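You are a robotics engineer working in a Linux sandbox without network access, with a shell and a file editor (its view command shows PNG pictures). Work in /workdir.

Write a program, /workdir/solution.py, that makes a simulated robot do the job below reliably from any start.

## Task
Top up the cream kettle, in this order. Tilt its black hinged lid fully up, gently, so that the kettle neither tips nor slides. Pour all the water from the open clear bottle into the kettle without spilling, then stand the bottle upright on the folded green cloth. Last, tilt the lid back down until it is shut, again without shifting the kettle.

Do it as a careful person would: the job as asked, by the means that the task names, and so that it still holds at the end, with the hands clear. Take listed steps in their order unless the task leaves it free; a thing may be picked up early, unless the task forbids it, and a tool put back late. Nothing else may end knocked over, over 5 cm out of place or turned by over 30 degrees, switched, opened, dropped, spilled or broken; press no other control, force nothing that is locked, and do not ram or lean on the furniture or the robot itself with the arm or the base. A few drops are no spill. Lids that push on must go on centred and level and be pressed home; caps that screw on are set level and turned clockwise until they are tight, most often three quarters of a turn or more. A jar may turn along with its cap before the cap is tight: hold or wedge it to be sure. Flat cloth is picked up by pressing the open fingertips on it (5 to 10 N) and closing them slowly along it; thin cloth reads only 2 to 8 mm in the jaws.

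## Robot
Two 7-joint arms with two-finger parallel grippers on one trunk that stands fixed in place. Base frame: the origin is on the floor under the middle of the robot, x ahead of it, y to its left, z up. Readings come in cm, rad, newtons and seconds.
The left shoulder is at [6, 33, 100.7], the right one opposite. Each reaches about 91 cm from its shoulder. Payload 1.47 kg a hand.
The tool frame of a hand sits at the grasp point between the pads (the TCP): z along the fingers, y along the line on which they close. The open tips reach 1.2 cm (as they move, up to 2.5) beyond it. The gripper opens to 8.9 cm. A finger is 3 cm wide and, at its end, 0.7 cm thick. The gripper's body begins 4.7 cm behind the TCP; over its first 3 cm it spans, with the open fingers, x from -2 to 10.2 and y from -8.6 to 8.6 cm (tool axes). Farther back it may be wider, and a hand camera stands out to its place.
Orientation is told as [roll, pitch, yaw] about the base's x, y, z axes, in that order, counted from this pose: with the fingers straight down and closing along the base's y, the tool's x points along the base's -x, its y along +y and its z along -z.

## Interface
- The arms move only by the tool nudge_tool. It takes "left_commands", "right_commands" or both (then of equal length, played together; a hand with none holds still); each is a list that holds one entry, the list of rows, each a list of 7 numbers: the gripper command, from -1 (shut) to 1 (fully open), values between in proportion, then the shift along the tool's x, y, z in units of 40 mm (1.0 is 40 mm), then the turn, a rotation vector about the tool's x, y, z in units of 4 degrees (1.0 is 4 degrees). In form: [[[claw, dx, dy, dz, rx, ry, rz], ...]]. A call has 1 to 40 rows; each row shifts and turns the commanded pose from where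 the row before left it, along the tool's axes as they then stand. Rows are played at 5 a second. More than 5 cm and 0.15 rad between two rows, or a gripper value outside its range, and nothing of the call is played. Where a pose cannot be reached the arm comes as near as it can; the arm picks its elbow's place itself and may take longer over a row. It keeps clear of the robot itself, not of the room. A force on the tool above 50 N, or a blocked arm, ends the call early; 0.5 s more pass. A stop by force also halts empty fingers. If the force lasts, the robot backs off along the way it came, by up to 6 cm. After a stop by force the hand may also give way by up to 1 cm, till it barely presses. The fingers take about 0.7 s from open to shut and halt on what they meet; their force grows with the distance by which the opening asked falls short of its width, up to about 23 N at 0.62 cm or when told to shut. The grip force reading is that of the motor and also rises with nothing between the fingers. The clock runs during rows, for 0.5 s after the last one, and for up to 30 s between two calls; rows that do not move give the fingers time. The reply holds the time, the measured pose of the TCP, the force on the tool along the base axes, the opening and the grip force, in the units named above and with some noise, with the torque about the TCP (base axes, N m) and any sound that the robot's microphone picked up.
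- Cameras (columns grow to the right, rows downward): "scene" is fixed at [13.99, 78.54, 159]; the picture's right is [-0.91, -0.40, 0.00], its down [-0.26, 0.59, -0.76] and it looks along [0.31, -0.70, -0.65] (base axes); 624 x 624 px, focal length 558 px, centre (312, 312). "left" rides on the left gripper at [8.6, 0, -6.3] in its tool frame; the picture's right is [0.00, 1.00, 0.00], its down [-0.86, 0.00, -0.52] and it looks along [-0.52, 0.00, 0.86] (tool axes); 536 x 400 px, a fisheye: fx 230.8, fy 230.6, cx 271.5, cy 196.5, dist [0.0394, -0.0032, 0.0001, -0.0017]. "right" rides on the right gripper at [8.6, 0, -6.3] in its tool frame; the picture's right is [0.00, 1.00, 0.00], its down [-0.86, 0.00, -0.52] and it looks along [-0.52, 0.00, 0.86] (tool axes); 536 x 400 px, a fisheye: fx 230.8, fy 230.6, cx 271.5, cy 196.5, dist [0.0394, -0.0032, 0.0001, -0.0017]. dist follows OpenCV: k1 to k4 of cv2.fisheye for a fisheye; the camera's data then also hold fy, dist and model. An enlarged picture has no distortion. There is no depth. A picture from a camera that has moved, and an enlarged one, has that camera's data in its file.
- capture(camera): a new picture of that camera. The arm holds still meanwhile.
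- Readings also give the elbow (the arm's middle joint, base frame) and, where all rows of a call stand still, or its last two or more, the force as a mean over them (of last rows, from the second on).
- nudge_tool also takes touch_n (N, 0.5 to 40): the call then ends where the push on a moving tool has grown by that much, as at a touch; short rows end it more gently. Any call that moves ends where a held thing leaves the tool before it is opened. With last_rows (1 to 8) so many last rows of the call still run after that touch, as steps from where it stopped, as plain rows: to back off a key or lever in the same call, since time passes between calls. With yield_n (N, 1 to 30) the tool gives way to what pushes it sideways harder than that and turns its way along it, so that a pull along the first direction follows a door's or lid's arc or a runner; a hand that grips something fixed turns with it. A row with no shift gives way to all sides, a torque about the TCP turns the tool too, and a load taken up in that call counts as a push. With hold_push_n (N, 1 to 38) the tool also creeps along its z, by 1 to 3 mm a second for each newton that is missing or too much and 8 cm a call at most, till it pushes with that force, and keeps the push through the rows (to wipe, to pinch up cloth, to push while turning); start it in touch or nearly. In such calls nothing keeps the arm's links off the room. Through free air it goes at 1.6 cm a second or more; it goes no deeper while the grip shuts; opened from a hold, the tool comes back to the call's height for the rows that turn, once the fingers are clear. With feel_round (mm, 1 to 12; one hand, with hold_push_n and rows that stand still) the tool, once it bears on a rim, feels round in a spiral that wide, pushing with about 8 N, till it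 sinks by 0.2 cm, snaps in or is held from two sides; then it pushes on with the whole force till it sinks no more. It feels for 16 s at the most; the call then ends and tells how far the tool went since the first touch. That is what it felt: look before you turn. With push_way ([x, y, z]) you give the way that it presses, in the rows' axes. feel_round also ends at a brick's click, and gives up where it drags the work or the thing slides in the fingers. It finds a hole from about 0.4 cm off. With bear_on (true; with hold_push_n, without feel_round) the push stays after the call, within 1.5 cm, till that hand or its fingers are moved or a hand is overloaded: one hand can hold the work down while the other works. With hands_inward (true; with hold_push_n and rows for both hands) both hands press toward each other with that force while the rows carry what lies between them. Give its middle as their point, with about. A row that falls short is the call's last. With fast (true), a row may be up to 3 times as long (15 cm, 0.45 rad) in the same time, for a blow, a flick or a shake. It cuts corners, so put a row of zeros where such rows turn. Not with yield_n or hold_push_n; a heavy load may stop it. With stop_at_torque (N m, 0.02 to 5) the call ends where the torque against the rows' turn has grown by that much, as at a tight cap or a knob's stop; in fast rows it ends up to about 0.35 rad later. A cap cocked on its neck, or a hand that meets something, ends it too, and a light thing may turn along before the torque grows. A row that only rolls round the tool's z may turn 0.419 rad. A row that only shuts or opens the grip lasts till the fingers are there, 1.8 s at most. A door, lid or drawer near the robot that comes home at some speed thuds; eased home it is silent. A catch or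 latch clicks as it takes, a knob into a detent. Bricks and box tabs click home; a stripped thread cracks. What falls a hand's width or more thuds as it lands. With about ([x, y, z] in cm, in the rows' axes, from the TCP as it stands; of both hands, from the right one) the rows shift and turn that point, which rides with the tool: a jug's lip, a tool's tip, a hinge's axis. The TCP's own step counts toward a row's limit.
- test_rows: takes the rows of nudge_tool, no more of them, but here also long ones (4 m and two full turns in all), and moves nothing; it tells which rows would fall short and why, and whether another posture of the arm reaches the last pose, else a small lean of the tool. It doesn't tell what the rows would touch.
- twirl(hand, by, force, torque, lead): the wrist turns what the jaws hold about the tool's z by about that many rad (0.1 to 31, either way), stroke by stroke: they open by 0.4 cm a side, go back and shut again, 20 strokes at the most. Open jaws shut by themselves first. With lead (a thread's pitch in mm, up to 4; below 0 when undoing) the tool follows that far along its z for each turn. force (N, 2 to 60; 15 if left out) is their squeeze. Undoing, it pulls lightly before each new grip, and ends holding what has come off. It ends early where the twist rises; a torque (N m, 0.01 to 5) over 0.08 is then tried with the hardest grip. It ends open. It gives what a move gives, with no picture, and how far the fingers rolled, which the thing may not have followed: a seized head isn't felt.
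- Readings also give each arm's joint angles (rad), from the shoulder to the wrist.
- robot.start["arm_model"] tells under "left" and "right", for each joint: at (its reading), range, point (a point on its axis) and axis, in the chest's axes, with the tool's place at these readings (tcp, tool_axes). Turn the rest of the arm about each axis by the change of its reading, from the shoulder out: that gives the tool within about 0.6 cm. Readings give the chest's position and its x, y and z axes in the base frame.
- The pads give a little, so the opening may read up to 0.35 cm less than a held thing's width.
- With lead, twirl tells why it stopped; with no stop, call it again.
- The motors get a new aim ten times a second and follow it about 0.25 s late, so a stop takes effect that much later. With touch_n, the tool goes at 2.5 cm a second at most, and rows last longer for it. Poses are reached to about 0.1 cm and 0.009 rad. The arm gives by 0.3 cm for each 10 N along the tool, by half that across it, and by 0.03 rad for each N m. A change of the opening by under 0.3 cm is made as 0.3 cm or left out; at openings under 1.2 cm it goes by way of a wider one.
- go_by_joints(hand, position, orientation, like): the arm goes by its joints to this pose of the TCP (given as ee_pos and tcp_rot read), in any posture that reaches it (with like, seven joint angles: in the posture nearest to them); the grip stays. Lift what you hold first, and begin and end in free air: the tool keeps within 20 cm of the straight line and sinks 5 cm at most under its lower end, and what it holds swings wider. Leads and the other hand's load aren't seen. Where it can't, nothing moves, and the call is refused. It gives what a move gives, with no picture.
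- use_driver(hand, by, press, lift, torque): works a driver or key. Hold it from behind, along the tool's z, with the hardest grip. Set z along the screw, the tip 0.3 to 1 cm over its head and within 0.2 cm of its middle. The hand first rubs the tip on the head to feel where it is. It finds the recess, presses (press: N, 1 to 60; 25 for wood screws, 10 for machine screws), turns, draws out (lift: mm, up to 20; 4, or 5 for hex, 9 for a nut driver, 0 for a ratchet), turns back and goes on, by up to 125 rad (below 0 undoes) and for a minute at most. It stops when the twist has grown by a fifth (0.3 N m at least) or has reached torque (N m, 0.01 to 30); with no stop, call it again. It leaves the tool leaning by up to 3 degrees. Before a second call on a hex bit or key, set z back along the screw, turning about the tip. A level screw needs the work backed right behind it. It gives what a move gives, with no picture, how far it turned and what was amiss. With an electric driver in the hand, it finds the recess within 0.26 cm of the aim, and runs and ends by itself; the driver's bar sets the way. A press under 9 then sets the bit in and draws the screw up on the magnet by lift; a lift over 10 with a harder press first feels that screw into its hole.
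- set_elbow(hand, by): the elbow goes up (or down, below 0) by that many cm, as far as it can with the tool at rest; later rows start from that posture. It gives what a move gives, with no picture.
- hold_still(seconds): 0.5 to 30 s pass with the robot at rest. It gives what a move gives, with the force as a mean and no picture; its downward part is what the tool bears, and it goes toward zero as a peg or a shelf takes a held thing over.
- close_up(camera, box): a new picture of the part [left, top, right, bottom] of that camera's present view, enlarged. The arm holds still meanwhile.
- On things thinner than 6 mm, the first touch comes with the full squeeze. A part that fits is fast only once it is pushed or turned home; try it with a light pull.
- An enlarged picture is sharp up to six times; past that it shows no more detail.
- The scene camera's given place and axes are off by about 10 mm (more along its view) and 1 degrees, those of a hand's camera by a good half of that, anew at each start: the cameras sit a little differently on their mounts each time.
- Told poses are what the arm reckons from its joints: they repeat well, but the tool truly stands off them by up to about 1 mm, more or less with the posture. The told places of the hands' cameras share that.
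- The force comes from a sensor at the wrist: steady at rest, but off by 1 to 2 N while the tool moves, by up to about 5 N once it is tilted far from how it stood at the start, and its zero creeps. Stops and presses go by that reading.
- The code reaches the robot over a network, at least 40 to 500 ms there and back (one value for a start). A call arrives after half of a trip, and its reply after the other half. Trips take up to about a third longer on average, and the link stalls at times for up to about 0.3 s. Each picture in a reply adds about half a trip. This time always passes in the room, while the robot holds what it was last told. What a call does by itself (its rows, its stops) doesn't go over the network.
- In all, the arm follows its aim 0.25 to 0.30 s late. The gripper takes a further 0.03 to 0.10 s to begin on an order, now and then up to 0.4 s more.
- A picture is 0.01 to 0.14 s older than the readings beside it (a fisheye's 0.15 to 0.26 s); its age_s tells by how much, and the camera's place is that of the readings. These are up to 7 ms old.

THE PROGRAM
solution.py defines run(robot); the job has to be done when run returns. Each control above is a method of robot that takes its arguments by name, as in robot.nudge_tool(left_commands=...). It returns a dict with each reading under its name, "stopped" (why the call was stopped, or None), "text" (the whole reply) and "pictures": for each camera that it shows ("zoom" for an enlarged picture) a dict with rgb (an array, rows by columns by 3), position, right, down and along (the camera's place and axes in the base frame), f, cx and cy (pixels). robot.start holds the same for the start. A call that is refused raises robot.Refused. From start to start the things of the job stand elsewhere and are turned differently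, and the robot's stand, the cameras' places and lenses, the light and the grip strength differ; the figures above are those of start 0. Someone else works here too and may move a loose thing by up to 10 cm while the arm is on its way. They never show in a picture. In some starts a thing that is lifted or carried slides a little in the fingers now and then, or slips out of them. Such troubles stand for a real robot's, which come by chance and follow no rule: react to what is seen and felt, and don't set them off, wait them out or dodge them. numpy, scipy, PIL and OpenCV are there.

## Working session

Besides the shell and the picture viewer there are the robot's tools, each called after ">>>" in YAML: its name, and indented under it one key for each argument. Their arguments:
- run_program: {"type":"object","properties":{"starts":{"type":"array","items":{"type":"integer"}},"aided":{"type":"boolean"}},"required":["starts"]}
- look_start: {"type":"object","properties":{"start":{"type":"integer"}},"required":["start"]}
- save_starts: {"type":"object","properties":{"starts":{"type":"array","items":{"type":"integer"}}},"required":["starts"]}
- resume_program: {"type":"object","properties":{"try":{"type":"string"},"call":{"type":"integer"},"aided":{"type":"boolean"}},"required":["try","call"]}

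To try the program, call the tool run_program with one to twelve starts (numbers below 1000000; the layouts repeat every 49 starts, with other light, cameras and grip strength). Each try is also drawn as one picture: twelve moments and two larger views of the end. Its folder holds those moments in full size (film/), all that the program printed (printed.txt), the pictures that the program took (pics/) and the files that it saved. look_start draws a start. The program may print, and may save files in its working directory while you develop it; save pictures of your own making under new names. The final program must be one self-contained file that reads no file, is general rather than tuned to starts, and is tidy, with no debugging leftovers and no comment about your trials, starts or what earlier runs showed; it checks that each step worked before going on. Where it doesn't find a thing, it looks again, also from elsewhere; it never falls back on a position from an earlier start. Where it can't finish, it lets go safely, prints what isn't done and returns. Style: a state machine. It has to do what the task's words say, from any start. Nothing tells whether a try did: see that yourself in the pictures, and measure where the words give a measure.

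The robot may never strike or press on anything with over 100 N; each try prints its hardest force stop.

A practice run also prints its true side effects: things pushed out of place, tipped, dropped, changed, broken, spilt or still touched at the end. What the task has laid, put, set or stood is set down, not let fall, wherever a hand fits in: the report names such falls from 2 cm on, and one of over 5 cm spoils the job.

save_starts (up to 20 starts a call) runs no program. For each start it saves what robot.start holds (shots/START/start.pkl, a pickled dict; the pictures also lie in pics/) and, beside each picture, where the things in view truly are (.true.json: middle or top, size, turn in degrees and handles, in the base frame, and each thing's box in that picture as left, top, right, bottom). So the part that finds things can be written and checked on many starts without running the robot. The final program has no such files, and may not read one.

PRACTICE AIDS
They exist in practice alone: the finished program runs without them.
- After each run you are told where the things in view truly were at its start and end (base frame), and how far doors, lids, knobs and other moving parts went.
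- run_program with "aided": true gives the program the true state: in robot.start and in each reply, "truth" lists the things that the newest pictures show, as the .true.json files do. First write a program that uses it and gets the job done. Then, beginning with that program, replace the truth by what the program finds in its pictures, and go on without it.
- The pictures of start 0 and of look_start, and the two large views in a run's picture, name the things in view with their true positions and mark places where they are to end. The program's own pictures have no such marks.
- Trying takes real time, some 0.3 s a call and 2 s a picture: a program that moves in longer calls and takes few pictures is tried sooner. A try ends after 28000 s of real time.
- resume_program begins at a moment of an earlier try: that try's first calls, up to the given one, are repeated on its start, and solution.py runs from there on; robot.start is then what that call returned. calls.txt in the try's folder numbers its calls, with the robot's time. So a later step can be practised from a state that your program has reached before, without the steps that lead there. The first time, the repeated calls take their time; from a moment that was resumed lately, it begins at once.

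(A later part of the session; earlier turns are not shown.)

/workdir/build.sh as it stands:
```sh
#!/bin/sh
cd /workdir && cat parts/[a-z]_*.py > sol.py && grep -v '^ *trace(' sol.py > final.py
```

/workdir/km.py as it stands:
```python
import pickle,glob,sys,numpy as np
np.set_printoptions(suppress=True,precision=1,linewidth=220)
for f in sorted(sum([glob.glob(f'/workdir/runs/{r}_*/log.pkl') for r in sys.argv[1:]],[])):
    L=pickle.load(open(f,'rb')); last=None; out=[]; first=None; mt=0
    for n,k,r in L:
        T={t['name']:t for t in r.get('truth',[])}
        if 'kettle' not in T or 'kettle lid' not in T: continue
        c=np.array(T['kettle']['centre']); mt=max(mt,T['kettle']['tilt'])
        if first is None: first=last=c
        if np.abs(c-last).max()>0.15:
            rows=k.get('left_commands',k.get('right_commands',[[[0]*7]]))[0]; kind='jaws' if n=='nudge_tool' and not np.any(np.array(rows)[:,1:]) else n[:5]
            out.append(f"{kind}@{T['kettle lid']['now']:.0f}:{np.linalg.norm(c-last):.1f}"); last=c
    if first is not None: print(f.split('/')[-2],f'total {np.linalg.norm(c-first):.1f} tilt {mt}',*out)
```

```bash
cd /workdir && cp final_v3.py solution.py; for d in runs/043_*; do echo == $d; grep -E "touch|centred|lid way|^  [a-z]" $d/trace.txt | cut -c1-130; done; python km.py 043
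```

```text
== runs/043_start104
    lid way {spin:1.45 lean:1.21 slip:0.03 score:0.72 hand:right} 
    touch [-0.02  0.46 -0.01] [ 0.39  0.07 -0.13] lid -0.0 [72.4, -42.6, 85.8] 29.0 0
    touch [ 0.03 -0.47  0.02] [-0.41 -0.43 -0.13] lid -0.0 [72.4, -42.6, 85.8] 29.0 0
    centred 0.93 0.79 lid -0.0 [72.4, -42.6, 85.8] 29.0 0
    lid way {spin:1.44 lean:1.25 slip:0. score:0.69 hand:right} 
    touch [-0.01  0.51 -0.05] [ 0.11  0.21 -0.91] lid 81.9 [72.4, -42.6, 85.8] 28.0 0
    touch [ 0.03 -0.47  0.03] [-0.09  0.31  0.29] lid 81.9 [72.4, -42.6, 85.8] 28.0 0
    centred 0.99 0.81 lid 81.9 [72.4, -42.6, 85.8] 28.0 0
== runs/043_start1054
    lid way {spin:-1.77 lean:1.14 slip:0. score:1. hand:right} 
    touch [-0.    0.32 -0.01] [-0.51  0.4   0.11] lid -0.0 [59.0, -27.7, 85.8] -20.0 0
    touch [-0.   -0.6  -0.02] [-0.01 -0.   -0.19] lid -0.0 [59.0, -27.7, 85.8] -20.0 0
    centred 0.92 0.83 lid -0.0 [59.0, -27.7, 85.8] -20.0 0
    lid way {spin:-1.75 lean:1.15 slip:0. score:1. hand:right} 
    touch [ 0.08  0.29 -0.  ] [-0.76 -0.15  1.07] lid 82.0 [59.1, -27.7, 85.8] -20.0 0
    touch [-0.01 -0.72  0.03] [-0.36 -0.15 -0.24] lid 81.9 [59.1, -27.7, 85.8] -20.0 0
    centred 1.01 0.83 lid 81.9 [59.1, -27.7, 85.8] -20.0 0
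== runs/043_start1056
    lid way {spin:2.12 lean:1.15 slip:0. score:1. hand:right} 
    touch [0.03 0.55 0.01] [0.15 0.83 0.16] lid -0.0 [66.4, -33.8, 85.8] 40.0 0
    touch [-0.05 -0.38  0.03] [-0.25 -0.27  0.06] lid -0.0 [66.4, -33.8, 85.8] 40.0 0
    centred 0.94 0.78 lid -0.0 [66.4, -33.8, 85.8] 40.0 0
    lid way {spin:1.95 lean:1.11 slip:0. score:1. hand:right} 
    touch [-0.03  0.59  0.05] [-0.05  0.53 -0.58] lid 81.4 [66.6, -33.7, 85.8] 41.0 0
    touch [ 0.03 -0.32  0.01] [ 0.35 -0.17  0.53] lid 81.9 [66.6, -33.7, 85.8] 41.0 0
    centred 0.91 0.75 lid 81.9 [66.6, -33.7, 85.8] 41.0 0
== runs/043_start1064
    lid way {spin:-0.02 lean:0.33 slip:0. score:1. hand:right} 
    touch [0.01 0.36 0.05] [-0.15  0.23  0.01] lid -0.0 [66.0, -32.9, 85.8] -139.0 0
    touch [-0.02 -0.54 -0.05] [ 0.45 -0.57 -0.09] lid -0.0 [66.0, -32.9, 85.8] -139.0 0
    centred 0.9 0.79 lid -0.0 [66.0, -32.9, 85.8] -139.0 0
    lid way {spin:0.01 lean:0.31 slip:0. score:1. hand:right} 
    touch [-0.01  0.33 -0.02] [-0.41  0.3   0.07] lid 81.9 [66.1, -32.9, 85.8] -139.0 0
    touch [-0.01 -0.56 -0.02] [ 0.59 -0.69 -0.03] lid 81.9 [66.1, -32.9, 85.8] -139.0 0
    centred 0.89 0.75 lid 81.9 [66.1, -32.9, 85.8] -139.0 0
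== runs/043_start1068
    lid way {spin:-1.79 lean:0.83 slip:0. score:1. hand:right} 
    touch [0.04 0.33 0.02] [-0.4   0.88  0.14] lid -0.0 [59.5, -36.8, 85.8] -49.0 0
    touch [-0.05 -0.6  -0.01] [-0.11 -0.62  0.04] lid -0.0 [59.5, -36.8, 85.8] -49.0 0
    centred 0.93 0.78 lid -0.0 [59.5, -36.8, 85.8] -49.0 0
    lid way {spin:-1.68 lean:0.8 slip:0. score:1. hand:right} 
    touch [0.04 0.39 0.04] [0.08 0.29 0.47] lid 82.0 [59.5, -36.8, 85.8] -49.0 0
    touch [-0.07 -0.6   0.03] [-0.32 -0.01 -0.63] lid 81.7 [59.5, -36.8, 85.8] -49.0 0
    centred 1. 0.83 lid 81.7 [59.5, -36.8, 85.8] -49.0 0
== runs/043_start11
    lid way {spin:-1.95 lean:0.4 slip:0. score:1. hand:right} 
    touch [-0.11  0.44  0.01] [0.35 0.86 0.26] lid -0.0 [69.4, -4.3, 85.8] -73.0 0
    touch [ 0.07 -0.5   0.  ] [ 0.45 -0.64  0.06] lid -0.0 [69.4, -4.3, 85.8] -73.0 0
    centred 0.95 0.79 lid -0.0 [69.4, -4.3, 85.8] -73.0 0
    lid way {spin:-1.93 lean:0.41 slip:0. score:1. hand:right} 
    touch [0.02 0.45 0.01] [-0.33 -0.13  1.03] lid 82.0 [69.5, -4.4, 85.8] -74.0 0
    touch [-0.01 -0.42 -0.01] [-0.23  0.17 -0.37] lid 81.8 [69.5, -4.4, 85.8] -74.0 0
    centred 0.88 0.79 lid 81.8 [69.5, -4.4, 85.8] -74.0 0
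== runs/043_start13
    lid way {spin:-1.4 lean:-0.39 slip:0. score:0.95 hand:right} 
    touch [0.01 0.53 0.02] [ 0.58  0.39 -0.04] lid 0.1 [53.1, -30.1, 85.8] -148.0 0
    touch [ 0.   -0.42 -0.01] [-0.22 -0.41  0.06] lid -0.0 [53.1, -30.1, 85.8] -148.0 0
    centred 0.95 0.78 lid -0.0 [53.1, -30.1, 85.8] -148.0 0
    lid way {spin:-1.39 lean:-0.39 slip:0. score:0.94 hand:right} 
    touch [-0.    0.58  0.01] [0.01 0.19 1.  ] lid 82.0 [53.0, -30.1, 85.8] -149.0 0
    touch [-0.07 -0.41 -0.01] [ 0.21  0.19 -0.7 ] lid 81.9 [53.0, -30.1, 85.8] -149.0 0
    centred 0.99 0.81 lid 81.9 [53.0, -30.1, 85.8] -149.0 0
== runs/043_start16
    lid way {spin:-1.66 lean:-0.95 slip:0. score:0.99 hand:right} 
    touch [ 0.06  0.49 -0.03] [ 1.11 -0.36 -0.67] lid 0.0 [62.1, -36.0, 85.8] 176.0 0
    touch [-0.05 -0.44  0.08] [-0.69  0.04 -0.37] lid -0.0 [62.1, -36.0, 85.8] 176.0 0
    centred 0.94 0.79 lid -0.0 [62.1, -36.0, 85.8] 176.0 0
    lid way {spin:-1.67 lean:-0.95 slip:0. score:1. hand:right} 
    touch [-0.01  0.55  0.08] [-0.05 -0.07  0.66] lid 82.0 [62.1, -36.0, 85.8] 176.0 0
    touch [-0.01 -0.45 -0.07] [ 0.15 -0.17 -0.94] lid 81.9 [62.1, -36.0, 85.8] 176.0 0
    centred 1.01 0.81 lid 81.9 [62.1, -36.0, 85.8] 176.0 0
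== runs/043_start25
    lid way {spin:-1.74 lean:1.14 slip:0. score:1. hand:right} 
    touch [-0.    0.53 -0.01] [-0.45  0.35 -0.2 ] lid -0.0 [59.0, -27.7, 85.8] -20.0 0
    touch [ 0.01 -0.43 -0.  ] [ 0.35 -0.55 -0.1 ] lid -0.0 [59.0, -27.7, 85.8] -20.0 0
    centred 0.96 0.79 lid -0.0 [59.0, -27.7, 85.8] -20.0 0
    lid way {spin:-1.92 lean:1.16 slip:0. score:1. hand:right} 
    touch [0.02 0.43 0.04] [0.22 0.05 0.48] lid 81.9 [59.0, -27.7, 85.8] -20.0 0
    touch [-0.03 -0.54 -0.01] [-0.08 -0.25 -0.72] lid 82.0 [59.0, -27.7, 85.8] -20.0 0
    centred 0.97 0.83 lid 82.0 [59.0, -27.7, 85.8] -20.0 0
== runs/043_start26
    lid way {spin:-1.6 lean:1.01 slip:0. score:0.98 hand:right} 
    touch [-0.    0.3   0.02] [ 0.55  0.49 -0.06] lid -0.0 [73.7, -10.1, 85.8] -109.0 0
    touch [-0.   -0.64  0.09] [-0.25 -0.41  0.34] lid -0.0 [73.7, -10.1, 85.8] -109.0 0
    centred 0.94 0.78 lid -0.0 [73.7, -10.1, 85.8] -109.0 0
    lid way {spin:-0.52 lean:0.43 slip:0. score:0.9 hand:right} 
    touch [-0.02  0.39  0.  ] [-0.59  0.25  0.52] lid 81.9 [73.7, -10.1, 85.8] -109.0 0
    touch [-0.   -0.59  0.04] [ 0.51 -0.15 -0.38] lid 81.8 [73.7, -10.1, 85.8] -109.0 0
    centred 0.98 0.82 lid 81.8 [73.7, -10.1, 85.8] -109.0 0
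== runs/043_start87
    lid way {spin:-1.94 lean:1.15 slip:0. score:1. hand:right} 
    touch [ 0.01  0.52 -0.01] [-0.27  0.92  0.17] lid -0.0 [64.2, -23.3, 85.8] -26.0 0
    touch [-0.01 -0.4  -0.02] [ 0.53 -0.68 -0.03] lid -0.0 [64.2, -23.3, 85.8] -26.0 0
    centred 0.91 0.79 lid -0.0 [64.2, -23.3, 85.8] -26.0 0
    lid way {spin:-1.92 lean:1.15 slip:0. score:1. hand:right} 
    touch [-0.02  0.43  0.06] [0.55 0.75 0.84] lid 81.9 [64.2, -23.3, 85.8] -26.0 0
    touch [ 0.01 -0.58  0.02] [-0.15 -0.05 -1.06] lid 81.3 [64.2, -23.3, 85.8] -26.0 0
    centred 1.01 0.81 lid 81.3 [64.2, -23.3, 85.8] -26.0 0
== runs/043_start89
    lid way {spin:-2.83 lean:1.17 slip:0.49 score:0.16 hand:right} 
    touch [-0.02  0.52 -0.01] [-0.14  0.63  0.15] lid -0.0 [70.7, -36.4, 85.8] -12.0 0
    touch [ 0.   -0.42  0.02] [-0.04 -0.77 -0.15] lid -0.0 [70.7, -36.4, 85.8] -12.0 0
    centred 0.94 0.79 lid -0.0 [70.7, -36.4, 85.8] -12.0 0
    lid way {spin:-2.63 lean:1.36 slip:0.3 score:0.01 hand:right} 
    touch [0.07 0.5  0.05] [-0.13  0.49  0.06] lid 82.0 [70.7, -36.5, 85.8] -11.0 0
    touch [-0.   -0.46 -0.  ] [-0.23 -0.41 -0.54] lid 82.0 [70.7, -36.5, 85.8] -11.0 0
    centred 0.96 0.79 lid 82.0 [70.7, -36.5, 85.8] -11.0 0
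043_start104 total 0.0 tilt 0
043_start1054 total 0.1 tilt 0
043_start1056 total 0.2 tilt 0 nudge@82:0.2
043_start1064 total 0.0 tilt 0
043_start1068 total 0.0 tilt 0
043_start11 total 0.0 tilt 0
043_start13 total 0.0 tilt 0
043_start16 total 0.0 tilt 0
043_start25 total 0.2 tilt 0 nudge@14:0.2
043_start26 total 0.1 tilt 0
043_start87 total 0.0 tilt 0
043_start89 total 0.1 tilt 0
```

```bash
cd /workdir; ./build.sh; wc -l final.py final_v3.py solution.py; awk 'length>120' final.py | wc -l; grep -n "trace" final.py | head; cmp solution.py final_v3.py && echo same; python -m pyflakes final.py 2>&1 | head; python -m py_compile final.py && echo ok
```

```text
  1879 final.py
  1856 final_v3.py
  1856 solution.py
  5591 total
0
103:    return unit(v) * np.arctan2(norm(v), np.trace(rot, axis1=-2, axis2=-1) - 1)[..., None]
same
python3.13: No module named pyflakes
ok
```

```bash
cd /workdir; diff final_v3.py final.py
```

```text
8c8
< from collections import Counter
---
> from collections import Counter, deque
694a695,709
> class ForceZero:
>     """A force sensor's zero, which shifts with the way the fingers point; it is fitted to the latest free readings."""
> 
>     def __init__(self):
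>         self.samples = deque(maxlen=30)
> 
>     def learn(self, tool, force):
>         self.samples.append((np.append(tool[:3, 2], 1.0), force))
> 
>     def at(self, tool):
>         terms, forces = map(np.array, zip(*self.samples))
>         slopes = np.linalg.solve(terms.T @ terms + np.diag([0.01, 0.01, 0.01, 1e-4]), terms.T @ forces)
>         return np.append(tool[:3, 2], 1.0) @ slopes
> 
> 
701a717
>         self.zeros = {hand: ForceZero() for hand in HANDS}
747a764,771
>     def tare(self, hand):
>         """Takes the last force on an empty hand that touches nothing for a reading of its sensor's zero."""
>         self.zeros[hand].learn(self.tool(hand), self.read(hand, "contact_force"))
> 
>     def push(self, hand):
>         """The force that something put on the tool at the end of the last call."""
>         return self.read(hand, "contact_force") - self.zeros[hand].at(self.tool(hand))
> 
808a833,834
>         if hand in self.free_hands():
>             self.tare(hand)
827,849d852
< GIVE = 0.014
< 
< 
< class ForceZero:
<     """The force sensor's zero, which shifts as the tool tilts: a weight that isn't there, and an offset in the tool."""
< 
<     def __init__(self, body, hand):
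<         self.body, self.hand, self.samples = body, hand, []
< 
<     def terms(self):
<         return np.hstack([np.eye(3), rot_of(self.body.tool(self.hand))])
< 
<     def sample(self):
<         """Notes the force on the free tool."""
<         self.samples.append((self.body.force(self.hand), self.terms()))
< 
<     def push(self):
<         """The force that something put on the tool at the end of the last call."""
<         forces, terms = (np.concatenate(part) for part in zip(*self.samples))
<         zero = np.linalg.solve(terms.T @ terms + np.diag([0.3, 0.3, 0.003, 0.01, 0.01, 0.003]), terms.T @ forces)
<         return self.body.read(self.hand, "contact_force") - self.terms() @ zero
< 
< 
1436a1440,1442
> # How far the hand gives way to a newton on the knob, and the most that the freely swinging lid resists with.
> GIVE = 0.014
> HINGE_DRAG = 1.6
1633c1639
<         zero = ForceZero(body, hand)
---
>         # Passing over both ends of the swing teaches the force sensor's zero for all of it.
1636c1642,1643
<             zero.sample()
---
>             body.rest(0.5)
>             body.tare(hand)
1644c1651,1653
<         zero.sample()
---
>         body.rest(0.5)
>         body.tare(hand)
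>         self.centre_on_knob(hand)
1647c1656
<         self.swing_lid(way, goal, zero)
---
>         self.swing_lid(way, goal)
1651c1660,1673
<     def swing_lid(self, way, goal, zero):
---
>     def centre_on_knob(self, hand):
>         """Feels for the knob with each finger and goes to the middle, so that the grip won't drag the kettle."""
>         body, touches = self.body, []
>         room = body.jaws(hand, 2 * KNOB_RADIUS + 0.8, rows=4) - 2 * KNOB_RADIUS
>         middle = body.tool(hand)
>         for side in (1.0, -1.0):
>             start = body.tool(hand)
>             if not body.play(hand, start, between(start, shifted(middle, side * middle[:3, 1]), 25), touch_n=1.0):
>                 touches.append(place_of(body.tool(hand)))
>             if len(touches) == 2 and abs(norm(touches[0] - touches[1]) - room - 0.15) < 0.3:
>                 middle = pose(rot_of(middle), np.mean(touches, 0))
>             body.glide(hand, [middle])
> 
>     def swing_lid(self, way, goal):
1656c1678
<                   *(goal + sense * np.radians([-1.2, -0.3, 0.4, 1.1, 1.8]))]
---
>                   *(goal + sense * np.radians([-1.2, -0.3, 0.4, 1.1, 1.8, 2.5]))]
1667,1668c1689,1691
<                 push = zero.push()
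<                 given = given + GIVE * push
---
>                 push = body.push(hand)
>                 strain = push - forward * np.clip(push @ forward, -HINGE_DRAG, HINGE_DRAG)
>                 given = given + GIVE * strain
1673c1696
<                 if sense * (angle - goal) > -0.01 and push @ forward < -1.6:
---
>                 if sense * (angle - goal) > -0.01 and push @ forward < -HINGE_DRAG:
1676c1699
<                 if norm(push) < 2.5:
---
>                 if norm(strain) < 2.0:
```

```bash
cd /workdir; sed -n 1,60p final.py; echo ......; sed -n 690,860p final.py
```

```text
"""Tops up the cream kettle: lid up, the bottle's water in, the bottle onto the green cloth, lid down.

The things are found by fitting their shapes to the pictures of all three cameras. Every move is rehearsed on a model
of the arm before it is made. The class Job, at the end, is the state machine; between its steps it looks at the bench
and goes on with whatever it sees is left to do.
"""

from collections import Counter, deque
from dataclasses import dataclass, field, replace
from enum import Enum
from functools import cached_property
from itertools import combinations, product

import cv2
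import numpy as np
from scipy import ndimage
from scipy.optimize import least_squares
from scipy.spatial.transform import Rotation

# ------------------------------------------------------------------------------------------------
# Sizes (cm, rad, N)
# ------------------------------------------------------------------------------------------------

HANDS = ("left", "right")
BENCH = 76.0
BENCH_FRONT = 37.0
AIRWAY = 108.5
UP = np.array([0.0, 0.0, 1.0])
TOOL_DOWN = np.diag([-1.0, 1.0, -1.0])
JAW_SPAN = 8.9
LEVER = 30.0
ROWS_IN_A_CALL = 25
NATURAL = np.array([0.0, 0.3, 0.0, 1.5, 0.0, 0.8, 0.0])

# The kettle's frame sits on its axis at the height of the hinge; x points to the handle, y along the hinge.
HINGE_HEIGHT = 19.87
HINGE = np.array([6.22, 0.0, 0.0])
KNOB = np.array([-1.22, 0.0, 2.36])
KNOB_RADIUS = 1.25
LID_RADIUS = 6.0
LID_CHORD = -4.25
LID_OPEN = np.radians(82.0)
LID_IS_UP = np.radians(78.0)
LID_FALLS = np.radians(72.0)
LID_IS_SHUT = np.radians(5.0)

BOTTLE_HEIGHT = 21.3
BOTTLE_RADIUS = 3.2
MOUTH_RADIUS = 1.1
RING_HEIGHT = 19.53
RING_RADIUS = 1.5
LABEL_WHITE = (8.1, 9.1, 10.1)
LABEL_GREEN = (5.7, 6.05, 6.4, 6.8)
BOTTLE_BALLS = np.array([(2.5, 3.7), (6.0, 3.5), (9.5, 3.5), (12.5, 3.3), (15.5, 2.3), (18.2, 1.7), (20.2, 1.7)])
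CLOTH_THICKNESS = 2.0
CLOTH_SIDE = 16.4

# Balls round the right arm when it points straight up: link, place from the shoulder, radius.
ARM_BALLS = np.array([
    (0, 0, 0, -14, 6.5), (0, 0, 0, 0, 6), (1, 0, 8, 0, 6), (1, 0, 8, 9, 6), (1, 0, 0, 14, 6), (2, 0, 0, 22, 6),
......
    grip: np.ndarray
    pour: dict = None
    tipped: bool = False


class ForceZero:
    """A force sensor's zero, which shifts with the way the fingers point; it is fitted to the latest free readings."""

    def __init__(self):
        self.samples = deque(maxlen=30)

    def learn(self, tool, force):
        self.samples.append((np.append(tool[:3, 2], 1.0), force))

    def at(self, tool):
        terms, forces = map(np.array, zip(*self.samples))
        slopes = np.linalg.solve(terms.T @ terms + np.diag([0.01, 0.01, 0.01, 1e-4]), terms.T @ forces)
        return np.append(tool[:3, 2], 1.0) @ slopes


class Body:
    """The two arms, moved by poses instead of rows, and their hold on the bottle."""

    def __init__(self, robot):
        self.robot = robot
        self.readings = dict(robot.start)
        self.arms = {hand: Arm(hand, robot.start) for hand in HANDS}
        self.zeros = {hand: ForceZero() for hand in HANDS}
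        self.claws = dict.fromkeys(HANDS, 1.0)
        self.hold = None

    def read(self, hand, name):
        return np.array(self.readings[f"{hand}_{name}"], float)

    def joints(self, hand):
        return self.read(hand, "joint angles")

    def opening(self, hand):
        return float(self.read(hand, "opening"))

    def tool(self, hand):
        return pose(Rotation.from_euler("xyz", self.read(hand, "tcp_rot")).as_matrix() @ TOOL_DOWN,
                    self.read(hand, "ee_pos"))

    def free_hands(self):
        return [hand for hand in HANDS if not self.hold or self.hold.hand != hand]

    def held_bottle(self):
        return self.tool(self.hold.hand) @ inverse(self.hold.grip)

    def bottle_tilt(self):
        return np.arccos(np.clip(self.held_bottle()[2, 2], -1, 1))

    def has_lost_bottle(self):
        return self.opening(self.hold.hand) < GRIP_JAWS - 1.5

    def balls(self, hand):
        """Balls round the arm, the hand and what it holds."""
        limb, palm, _ = self.arms[hand].balls(self.joints(hand), self.opening(hand))
        return joined([limb, palm] if hand in self.free_hands() else [limb, palm, bottle_balls(self.held_bottle())])

    def note(self, reply):
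        """Keeps the reply's readings; tells whether the call ran to its end."""
        self.readings.update(reply)
        return not reply["stopped"]

    def rest(self, seconds):
        self.note(self.robot.hold_still(seconds=seconds))

    def force(self, hand, seconds=1.5):
        """The mean force on the resting tool."""
        self.rest(seconds)
        return self.read(hand, "mean force")

    def tare(self, hand):
        """Takes the last force on an empty hand that touches nothing for a reading of its sensor's zero."""
        self.zeros[hand].learn(self.tool(hand), self.read(hand, "contact_force"))

    def push(self, hand):
        """The force that something put on the tool at the end of the last call."""
        return self.read(hand, "contact_force") - self.zeros[hand].at(self.tool(hand))

    def commands(self, hand, start, poses):
        """The rows that lead from start through the poses."""
        steps = [inverse(a) @ b for a, b in zip([start, *poses], poses)]
        rows = [np.append(place_of(step), np.degrees(turn_vector(rot_of(step)))) / 4.0 for step in steps]
        return {f"{hand}_commands": [[[self.claws[hand], *row.tolist()] for row in rows]]}

    def confirm(self, way, poses):
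        """Has the robot confirm that it can go through the way's poses from where it stands."""
        hand = way["hand"]
        if "fall short" in self.robot.test_rows(**self.commands(hand, self.tool(hand), poses))["text"]:
            self.arms[hand].dead_ends.append(way["first"])
            raise Trouble(f"the {hand} arm would not get all the way")

    def play(self, hand, start, poses, **options):
        """Plays one row for each pose; tells whether nothing stopped them. A call that breaks off is taken up again."""
        breaks = 0
        while poses:
            batch = poses[:ROWS_IN_A_CALL]
            try:
                if not self.note(self.robot.nudge_tool(**self.commands(hand, start, batch), **options)):
                    return False
                start, poses = batch[-1], poses[len(batch):]
            except self.robot.Refused as refusal:
                breaks += 1
                self.rest(1.0)
                if breaks > 2:
                    raise Trouble(f"the {hand} hand's move was refused: {refusal}") from refusal
                start = self.tool(hand)
                poses = poses[int(np.argmin([distance(start, p) for p in batch])):]
        return True

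    def glide(self, hand, goals, stride=2.5, swing=0.09, within=1.0, **options):
        """Goes through the goals on straight lines, so many cm and rad in a row."""
        start = self.tool(hand)
        if not self.play(hand, start, paced(start, goals, stride, swing), **options):
            raise Trouble(f"the {hand} hand was stopped: {self.readings['stopped']}")
        if distance(self.tool(hand), goals[-1]) > within:
            raise Trouble(f"the {hand} hand fell short of its aim")

    def jaws(self, hand, opening, rows=1):
        """Sets the jaws, in so many rows; gives the opening they come to."""
        claws = np.linspace(self.claws[hand], 2 * opening / JAW_SPAN - 1, rows + 1)[1:].tolist()
        self.claws[hand] = claws[-1]
        self.note(self.robot.nudge_tool(**{f"{hand}_commands": [[[claw] + [0.0] * 6 for claw in claws + claws[-1:]]]}))
        return self.opening(hand)

    def hop(self, hand, q):
        """Goes by the joints to a posture; tells whether the robot took the order."""
        tool = self.arms[hand].tool_pose(q)
        angles = Rotation.from_matrix(rot_of(tool) @ TOOL_DOWN).as_euler("xyz")
        try:
            reply = self.robot.go_by_joints(hand=hand, position=place_of(tool).tolist(), orientation=angles.tolist(),
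                                            like=q.tolist())
        except self.robot.Refused:
            self.rest(0.5)
            return False
        if not self.note(reply):
            raise Trouble(f"the {hand} arm was stopped: {reply['stopped']}")
        if np.abs(self.joints(hand) - q).max() > 0.9:
            self.arms[hand].shunned.append(q)
            raise Trouble(f"the {hand} arm has taken another posture than it was to")
        if hand in self.free_hands():
            self.tare(hand)
        return True

    def follow_route(self, hand, route):
        """Goes along the postures in hops so short that the robot has no other way to choose."""
        at, stride = -1, 0.45
        while at < len(route) - 1:
            ahead = at + 1
            while ahead + 1 < len(route) and np.abs(route[ahead + 1] - self.joints(hand)).max() < stride:
                ahead += 1
            if self.hop(hand, route[ahead]):
                at = ahead
            elif ahead > at + 1:
                stride /= 2
            else:
                self.glide(hand, [self.arms[hand].tool_pose(route[ahead])])
                at = ahead


# ------------------------------------------------------------------------------------------------
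# Pictures
# ------------------------------------------------------------------------------------------------

CAMERAS = ("left", "right", "scene")
FISHEYE_REACH = 1.1
```

```bash
cd /workdir; sed -n 1425,1879p final.py
```

```text
        if norm(slide) < (0.5 if count > 1 else 1.0):
            return grip
        lean = pose(turn([0.0, 1.0, 0.0], 0.35 * slide[0] / (RING_HEIGHT - grip[2, 3])), slide)
        return pose(place=RING_HEIGHT * UP) @ inverse(lean) @ pose(place=-RING_HEIGHT * UP) @ grip


# ------------------------------------------------------------------------------------------------
# The job
# ------------------------------------------------------------------------------------------------

# Where the right camera stands, what it looks at and how it is rolled; the left one mirrors this.
PARKED = ((30.0, -56.0, 138.0), (54.0, -12.0, BENCH), 0.0)
LOOKOUTS = (((46.0, -30.0, 126.0), (56.0, -18.0, BENCH), -1.0), ((54.0, -14.0, 130.0), (58.0, -8.0, BENCH), 0.7))
# How far off a thing may turn out to be without a new plan.
LEEWAY_OF_THINGS = {"kettle": 1.5, "bottle": 1.5, "cloth": 2.5, "fallen": 4.0}
# How far the hand gives way to a newton on the knob, and the most that the freely swinging lid resists with.
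GIVE = 0.014
HINGE_DRAG = 1.6


class State(Enum):
    SURVEY = "survey the bench"
    LOOK = "see what is left to do"
    RAISE_LID = "tilt the lid up"
    TAKE = "take the bottle"
    PICK_UP = "pick the fallen bottle up"
    LAY = "lay the bottle down nearer"
    POUR = "pour the water into the kettle"
    STAND = "stand the bottle down"
    LOWER_LID = "tilt the lid shut"
    RECOVER = "get clear"
    DONE = "done"


# How many setbacks and how many visits a state may have, where that is not as usual.
PATIENCE = {State.LOOK: (3, 40), State.RECOVER: (5, 40)}


class Job:
    """The state machine: each step does its part, checks it and names the next state."""

    def __init__(self, robot):
        self.body = Body(robot)
        self.cameras = Cameras(self.body)
        self.eyes = Eyes(self.cameras)
        self.rng = np.random.default_rng(0)
        self.scene = Scene()
        self.surveyed = self.poured = False
        self.stood_at = self.way_out = None
        self.leeway = 0.0

    def run(self):
        steps = {State.SURVEY: self.survey, State.LOOK: self.look, State.RAISE_LID: self.raise_lid,
                 State.TAKE: self.take, State.PICK_UP: self.pick_up, State.LAY: self.lay, State.POUR: self.pour,
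                 State.STAND: self.stand, State.LOWER_LID: self.lower_lid, State.RECOVER: self.recover}
        state, setbacks, visits = State.SURVEY, Counter(), Counter()
        while state is not State.DONE:
            visits[state] += 1
            most_setbacks, most_visits = PATIENCE.get(state, (5, 9))
            if setbacks[state] >= most_setbacks or visits[state] > most_visits:
                return self.give_up(state)
            print(f"{self.body.readings['time_s']:.0f} s: {state.value}")
            self.leeway = 0.08 * setbacks[state]
            try:
                state = steps[state]()
            except Trouble as trouble:
                print(f"  {trouble}")
                setbacks[state] += 1
                state = State.RECOVER
        print("The kettle is topped up and shut, and the bottle stands on the cloth.")

    def give_up(self, state):
        """Lets go of everything as safely as it can and tells what is left undone."""
        self.leeway = 0.3
        for step in (self.get_clear, self.put_down) * 2 + (self.get_clear, self.park):
            try:
                step()
            except Trouble as trouble:
                print(f"  {trouble}")
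        done = {"tilting the lid up": self.poured or self.scene.lid > LID_IS_UP, "pouring the water": self.poured,
                "standing the empty bottle on the cloth": self.poured and self.bottle_on_cloth(),
                "shutting the lid": False}
        print(f"Could not {state.value}. Not done: {', '.join(step for step in done if not done[step])}.")

    def put_down(self):
        if self.body.hold and self.stand() is State.LAY:
            self.lay()

    # Getting about

    def surroundings(self, hand):
        return replace(self.scene, idle_arm=self.body.balls(other(hand)), leeway=self.leeway)

    def route(self, hand, goal):
        held = None if hand in self.body.free_hands() else inverse(self.body.hold.grip)
        return plan_route(self.body.arms[hand], self.body.joints(hand), goal, self.surroundings(hand), self.rng, held)

    def travel(self, hand, goal):
        """Brings the arm to a posture by way of the airway."""
        route = self.route(hand, goal)
        if route is None:
            raise Trouble(f"no clear route for the {hand} arm")
        self.body.follow_route(hand, route)

    def point_camera(self, hand, eye, target, roll):
        mirror = np.array([1.0, -self.body.arms[hand].side, 1.0])
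        goal = self.cameras.aimed(hand, eye * mirror, target * mirror, roll * mirror[1])
        if distance(self.body.tool(hand), goal) > 1.5:
            way = plan_posture(self.body.arms[hand], goal, self.surroundings(hand), self.rng)
            if way is None:
                raise Trouble(f"the {hand} camera can't get to its place")
            self.travel(hand, way["first"])

    def park(self):
        """Parks the free hands, the one that is farther out first."""
        for hand in sorted(self.body.free_hands(), key=lambda hand: -place_of(self.body.tool(hand))[0]):
            self.point_camera(hand, *PARKED)

    def look_round(self):
        """Finds the things anew, from where the hands park or else from the lookouts; tells whether it has."""
        for hand, lookout in [(None, None), *product(self.body.free_hands(), LOOKOUTS)]:
            self.park()
            try:
                if hand:
                    self.point_camera(hand, *lookout)
                self.scene = self.eyes.everything(self.scene)
            except Trouble as trouble:
                print(f"  {trouble}")
                continue
            self.park()
            return True
        return False

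    def look_again(self, thing):
        """Takes a close look at a thing, which has to be about where it was."""
        before, self.scene = self.scene, getattr(self.eyes, thing)(self.scene)
        was, now = getattr(before, thing), getattr(self.scene, thing)
        if (distance(was, now) if now.ndim == 2 else norm(now - was)) > LEEWAY_OF_THINGS[thing]:
            raise Trouble("a thing is no longer where it was")

    def get_clear(self):
        """Lets go of a thing that stands by itself and rises into the airway; a held bottle is righted and raised."""
        body, hold = self.body, self.body.hold
        if hold and body.has_lost_bottle():
            self.way_out, body.hold = (hold.hand, JAW_SPAN, body.tool(hold.hand)), None
        elif hold and hold.tipped:
            self.tilt_bottle(0.0, 0.25)
        elif hold:
            rise = max(0.1, CARRYING_HEIGHT - body.held_bottle()[2, 3])
            body.glide(hold.hand, [shifted(body.tool(hold.hand), rise * UP)], stride=1.5, within=np.inf)
        if self.way_out:
            hand, opening, off = self.way_out
            body.jaws(hand, opening, rows=8)
            body.glide(hand, [off], stride=0.7, within=np.inf)
            self.way_out = hand, opening, hovering(body.arms[hand], body.tool(hand))
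            body.glide(hand, [self.way_out[2]], stride=1.5, within=np.inf)
            self.way_out = None

    def recover(self):
        self.get_clear()
        if self.body.hold:
            self.body.hold.pour = None
        return State.LOOK if self.surveyed else State.SURVEY

    # Looking

    def survey(self):
        views = [self.cameras.view(hand, self.cameras.lenses[hand]) for hand in HANDS]
        self.park()
        for hand in HANDS:
            for viewpoint in (*LOOKOUTS, PARKED):
                self.point_camera(hand, *viewpoint)
                views.append(self.cameras.wide(hand))
        self.eyes.calibrate(views + [self.cameras.wide("scene")])
        self.surveyed = True
        return State.LOOK

    def bottle_on_cloth(self):
        bottle, cloth = self.scene.bottle, self.scene.cloth
        return bottle is not None and cloth is not None and norm(bottle[:2] - cloth[:2]) < 4.5

    def look(self):
        """Decides by what it sees; a held bottle that is in the way of the view is stood down first."""
        found = self.look_round()
        if self.body.hold:
            return State.POUR if found and not self.poured and self.scene.lid > LID_FALLS else State.STAND
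        if not found:
            raise Trouble("not everything was found")
        if self.scene.fallen is not None:
            if not self.poured:
                raise Trouble("the bottle has fallen over with its water")
            return State.PICK_UP
        if not self.poured:
            return State.TAKE if self.scene.lid > LID_IS_UP else State.RAISE_LID
        if not self.bottle_on_cloth():
            return State.TAKE
        return State.LOWER_LID if self.scene.lid > LID_IS_SHUT else State.DONE

    # The lid

    def raise_lid(self):
        return self.tilt_lid(LID_OPEN)

    def lower_lid(self):
        return self.tilt_lid(0.0)

    def tilt_lid(self, goal):
        body = self.body
        way = best_of(plan_lid(body.arms[hand], self.surroundings(hand), self.rng, slip)
                      for slip in (0.0, 0.6, 1.2, 1.2) for hand in HANDS[::-1])
        if way is None:
            raise Trouble("the lid's knob is out of reach")
        hand = way["hand"]
        body.jaws(hand, KNOB_JAWS)
        # Passing over both ends of the swing teaches the force sensor's zero for all of it.
        for end in ("open", "shut") if self.scene.lid < LID_OPEN / 2 else ("shut", "open"):
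            self.travel(hand, way[end])
            body.rest(0.5)
            body.tare(hand)
        swing = [(angle, 0.0) for angle in np.linspace(self.scene.lid, goal, 10)]
        stages = [(self.scene.lid, KNOB_APPROACH), *swing, (goal, KNOB_APPROACH)]
        body.confirm(way, [knob_pose(self.scene.kettle, angle, way, back) for angle, back in stages])
        for back in (KNOB_APPROACH, 2.5, 0.0):
            self.look_again("kettle")
            self.way_out = hand, KNOB_JAWS, knob_pose(self.scene.kettle, self.scene.lid, way, KNOB_APPROACH)
            body.glide(hand, [knob_pose(self.scene.kettle, self.scene.lid, way, back)], stride=0.5, touch_n=6.0)
        body.rest(0.5)
        body.tare(hand)
        self.centre_on_knob(hand)
        if abs(body.jaws(hand, 0.0, rows=10) - 2 * KNOB_RADIUS + 0.15) > 0.4:
            raise Trouble("the fingers have not found the knob")
        self.swing_lid(way, goal)
        self.get_clear()
        return State.LOOK

    def centre_on_knob(self, hand):
        """Feels for the knob with each finger and goes to the middle, so that the grip won't drag the kettle."""
        body, touches = self.body, []
        room = body.jaws(hand, 2 * KNOB_RADIUS + 0.8, rows=4) - 2 * KNOB_RADIUS
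        middle = body.tool(hand)
        for side in (1.0, -1.0):
            start = body.tool(hand)
            if not body.play(hand, start, between(start, shifted(middle, side * middle[:3, 1]), 25), touch_n=1.0):
                touches.append(place_of(body.tool(hand)))
            if len(touches) == 2 and abs(norm(touches[0] - touches[1]) - room - 0.15) < 0.3:
                middle = pose(rot_of(middle), np.mean(touches, 0))
            body.glide(hand, [middle])

    def swing_lid(self, way, goal):
        """Carries the knob round the hinge in short steps, giving way to what it feels, until the lid stops."""
        body, hand, kettle, start = self.body, way["hand"], self.scene.kettle, self.scene.lid
        sense = 1.0 if goal else -1.0
        angles = [*np.linspace(start, goal - sense * 0.045, int(abs(goal - start) / 0.085) + 1),
                  *(goal + sense * np.radians([-1.2, -0.3, 0.4, 1.1, 1.8, 2.5]))]
        aim = body.tool(hand)
        given = place_of(aim) - place_of(knob_pose(kettle, start, way))
        for angle in angles:
            self.way_out = hand, KNOB_JAWS, shifted(knob_pose(kettle, angle, way, KNOB_APPROACH), given)
            spoke = carried(kettle @ lid_swing(angle), KNOB) - carried(kettle, HINGE)
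            forward = sense * unit(np.cross(kettle[:3, 1], spoke))
            for _ in range(4):
                last, aim = aim, shifted(knob_pose(kettle, angle, way), given)
                if not body.play(hand, last, between(last, aim, 3) + [aim]):
                    raise Trouble("the lid's swing was stopped")
                push = body.push(hand)
                strain = push - forward * np.clip(push @ forward, -HINGE_DRAG, HINGE_DRAG)
                given = given + GIVE * strain
                if body.opening(hand) < 1.8:
                    raise Trouble("the knob has slipped from the fingers")
                if norm(given) > 1.2:
                    raise Trouble("the lid does not go the way it should")
                if sense * (angle - goal) > -0.01 and push @ forward < -HINGE_DRAG:
                    body.play(hand, aim, [shifted(aim, GIVE * push)])
                    return
                if norm(strain) < 2.0:
                    break

    # The bottle

    def check_hold(self):
        """Makes sure that the bottle is still in the fingers and notes how it has slid in them."""
        hold = self.body.hold
        if self.body.has_lost_bottle():
            raise Trouble("the bottle has slipped from the fingers")
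        hold.grip = self.eyes.grip(self.body.tool(hold.hand), hold.grip)

    def take(self):
        body, scenes = self.body, {hand: self.surroundings(hand) for hand in HANDS}
        if self.poured:
            ways = (plan_shift(body.arms[hand], bottle_grip(*grip), scenes[hand], self.rng)
                    for grip in GRIPS for hand in HANDS)
        else:
            ways = (plan_take_and_pour(body.arms[hand], bottle_grip(*grip), veers, scenes[hand], self.rng)
                    for grip in GRIPS for hand in HANDS for veers in VEERS)
        way = best_of(ways)
        if way is None:
            raise Trouble("no way to take the bottle")
        hand, grip = way["hand"], way["grip"]
        body.jaws(hand, JAW_SPAN)
        self.travel(hand, way["hover"])
        stages = ((BOTTLE_APPROACH, 12.0), (BOTTLE_APPROACH, 0.0), (4.5, 0.0), (0.0, 0.0))
        frames = [upright(self.scene.bottle + rise * UP, way, back) for back, rise in stages]
        body.confirm(way, [frame @ grip for frame in frames + [aloft(self.scene.bottle, way)]])
        for back, rise in stages:
            self.look_again("bottle")
            self.way_out = hand, JAW_SPAN, upright(self.scene.bottle + rise * UP, way, BOTTLE_APPROACH) @ grip
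            body.glide(hand, [upright(self.scene.bottle + rise * UP, way, back) @ grip], stride=0.5, touch_n=5.0)
        self.stood_at = self.scene.bottle
        self.look_again("bottle")
        self.grasp(way)
        body.glide(hand, [aloft(self.stood_at, way) @ grip], stride=1.5)
        return State.STAND if self.poured else State.POUR

    def pick_up(self):
        """Takes the empty bottle from above after it has slipped out of the fingers."""
        body, scenes = self.body, {hand: self.surroundings(hand) for hand in HANDS}
        way = best_of(plan_pick(body.arms[hand], bottle_grip(*grip), foot, scenes[hand], self.rng)
                      for foot in (self.scene.cloth, self.stood_at) for grip in PICKING_GRIPS for hand in HANDS)
        way = way or best_of(plan_lay(body.arms[hand], self.scene.fallen, bottle_grip(*grip), scenes[hand], self.rng)
                             for grip in FETCHING_GRIPS for hand in HANDS)
        if way is None:
            raise Trouble("no way to pick the bottle up")
        hand, grip = way["hand"], way["grip"]
        body.jaws(hand, JAW_SPAN)
        self.travel(hand, way["hover"])
        body.confirm(way, [leaning(self.scene.fallen, way, back) @ grip for back in (BOTTLE_APPROACH, 0.0)])
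        for back in (BOTTLE_APPROACH, 0.0):
            self.look_again("fallen")
            off = leaning(self.scene.fallen, way, BOTTLE_APPROACH) @ grip
            self.way_out = hand, JAW_SPAN, off
            body.glide(hand, [leaning(self.scene.fallen, way, back) @ grip], stride=0.5, touch_n=5.0)
        self.grasp(way)
        body.glide(hand, [off, hovering(body.arms[hand], off, way["draw"])], stride=1.5)
        return State.STAND

    def grasp(self, way):
        """Shuts the fingers on the bottle, lifts it a little and makes sure that it has come along."""
        body, hand = self.body, way["hand"]
        if abs(body.jaws(hand, 0.0, rows=12) - GRIP_JAWS + 0.2) > 0.5:
            raise Trouble("the fingers have not found the bottle")
        body.hold, self.way_out = Hold(hand, way["grip"], way.get("pour")), None
        self.scene = replace(self.scene, bottle=None, fallen=None)
        body.glide(hand, [shifted(body.tool(hand), 2.0 * UP)], stride=0.4)
        self.check_hold()

    def pouring_poses(self, tilts):
        way, grip = self.body.hold.pour, self.body.hold.grip
        return [pouring(way["kettle"], way, tilt) @ grip for tilt in tilts]

    def tilt_bottle(self, end, rate):
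        """Follows the pouring curve to this tilt, at so many rad a second."""
        hold, start = self.body.hold, self.body.bottle_tilt()
        tilts = np.linspace(start, end, int(abs(end - start) / 0.08) + 2)[1:]
        hold.tipped = True
        self.body.glide(hold.hand, self.pouring_poses(tilts), stride=1.2, swing=rate / 5)
        hold.tipped = end > 0

    def pour_is_outdated(self):
        """Whether the kettle, or the bottle in the fingers, has moved since the pouring was planned."""
        way, grip = self.body.hold.pour, self.body.hold.grip
        return not way or max(distance(way["kettle"], self.scene.kettle), distance(way["grip"], grip)) > 1.5

    def pour(self):
        body, hold = self.body, self.body.hold
        self.check_hold()
        if hold.grip[2, 3] > HIGHEST_GRIP:
            print("  the bottle has slid down to its shoulder and is taken anew")
            return State.STAND
        if self.pour_is_outdated():
            arm, scene, near = body.arms[hold.hand], self.surroundings(hold.hand), body.joints(hold.hand)
            hold.pour = best_of(plan_pour(arm, hold.grip, scene, self.rng, veers, near) for veers in VEERS)
        route = hold.pour and self.route(hold.hand, hold.pour["ready"])
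        if route is None:
            return State.STAND
        body.follow_route(hold.hand, route)
        body.confirm(hold.pour, self.pouring_poses(np.linspace(0, FULL_TILT, 25)))
        for tilt, rate in ((0.55, 0.2), (1.0, 0.2), (FULL_TILT, 0.07)):
            self.check_hold()
            self.look_again("kettle")
            if self.scene.lid < LID_FALLS:
                raise Trouble("the lid is no longer up")
            if self.pour_is_outdated():
                raise Trouble("the bottle or the kettle has shifted too far for this way of pouring")
            hold.pour["kettle"] = self.scene.kettle
            self.tilt_bottle(tilt, rate)
        self.drain()
        self.poured = True
        self.tilt_bottle(0.0, 0.25)
        return State.STAND

    def drain(self):
        """Holds the bottle mouth down until it gets no lighter."""
        body, hand = self.body, self.body.hold.hand
        load = body.force(hand, 2.0)[2]
        for _ in range(6):
            before, load = load, body.force(hand, 2.0)[2]
            if load - before < 0.06:
                self.check_hold()
                if body.bottle_tilt() > FULL_TILT - 0.15:
                    return
                self.tilt_bottle(FULL_TILT, 0.07)
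        raise Trouble("the bottle has not run empty")

    def stand(self):
        body, hand = self.body, self.body.hold.hand
        self.check_hold()
        places = (self.scene.cloth, self.stood_at) if self.poured else (self.stood_at, self.scene.cloth)
        for foot, near in product(places, (body.joints(hand), None)):
            way = plan_stand(body.arms[hand], foot, body.hold.grip, self.surroundings(hand), self.rng, near)
            route = way and self.route(hand, way["first"])
            if route is not None:
                break
        else:
            if self.poured and body.bottle_tilt() > 1.0:
                return State.LAY
            raise Trouble("no way to stand the bottle down")
        body.follow_route(hand, route)
        body.confirm(way, [upright(foot, way, back) @ body.hold.grip for back in (0.0, BOTTLE_APPROACH)])
        for rise in (14.0, 4.0):
            body.glide(hand, [upright(foot + rise * UP, way) @ body.hold.grip], stride=1.5)
            self.check_hold()
            self.look_again("cloth")
        self.set_down(upright(foot, way))
        self.scene = replace(self.scene, bottle=foot)
        self.get_clear()
        return State.LOOK

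    def lay(self):
        """Lays the fetched bottle down within easy reach, where it can be taken by a better grip."""
        body, hand, grip = self.body, self.body.hold.hand, self.body.hold.grip
        middle = np.array([min(self.stood_at[0], 58.0), self.stood_at[1], BENCH + BOTTLE_RADIUS])
        berths = [lying(middle + 9.0 * heading(yaw), yaw) for yaw in (0.0, -0.8, 0.8, -1.6, 1.6)]
        way = best_of(plan_lay(body.arms[hand], berth, grip, self.surroundings(hand), self.rng) for berth in berths)
        if way is None:
            raise Trouble("no way to lay the bottle down")
        self.travel(hand, way["hover"])
        body.glide(hand, [leaning(way["berth"], way, back) @ grip for back in (BOTTLE_APPROACH, 4.0)], stride=1.5)
        self.set_down(leaning(way["berth"], way))
        self.get_clear()
        return State.LOOK

    def set_down(self, frame):
        """Lowers the held bottle toward this frame until it is felt to touch, and opens the fingers."""
        body, hand = self.body, self.body.hold.hand
        start = body.tool(hand)
        if body.play(hand, start, between(start, shifted(frame, -2.0 * UP) @ body.hold.grip, 60), touch_n=2.5):
            raise Trouble("the bottle has not touched down")
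        if body.has_lost_bottle():
            raise Trouble("the bottle has slipped from the fingers")
        body.hold, self.way_out = None, (hand, JAW_SPAN, shifted(body.tool(hand), -BOTTLE_APPROACH * frame[:3, 0]))
        body.jaws(hand, JAW_SPAN, rows=10)


def run(robot):
    Job(robot).run()
```

```bash
cd /workdir; cp final.py final_v4.py; cp final.py solution.py; cp -r parts parts_v4
```

```text
(no output)
```

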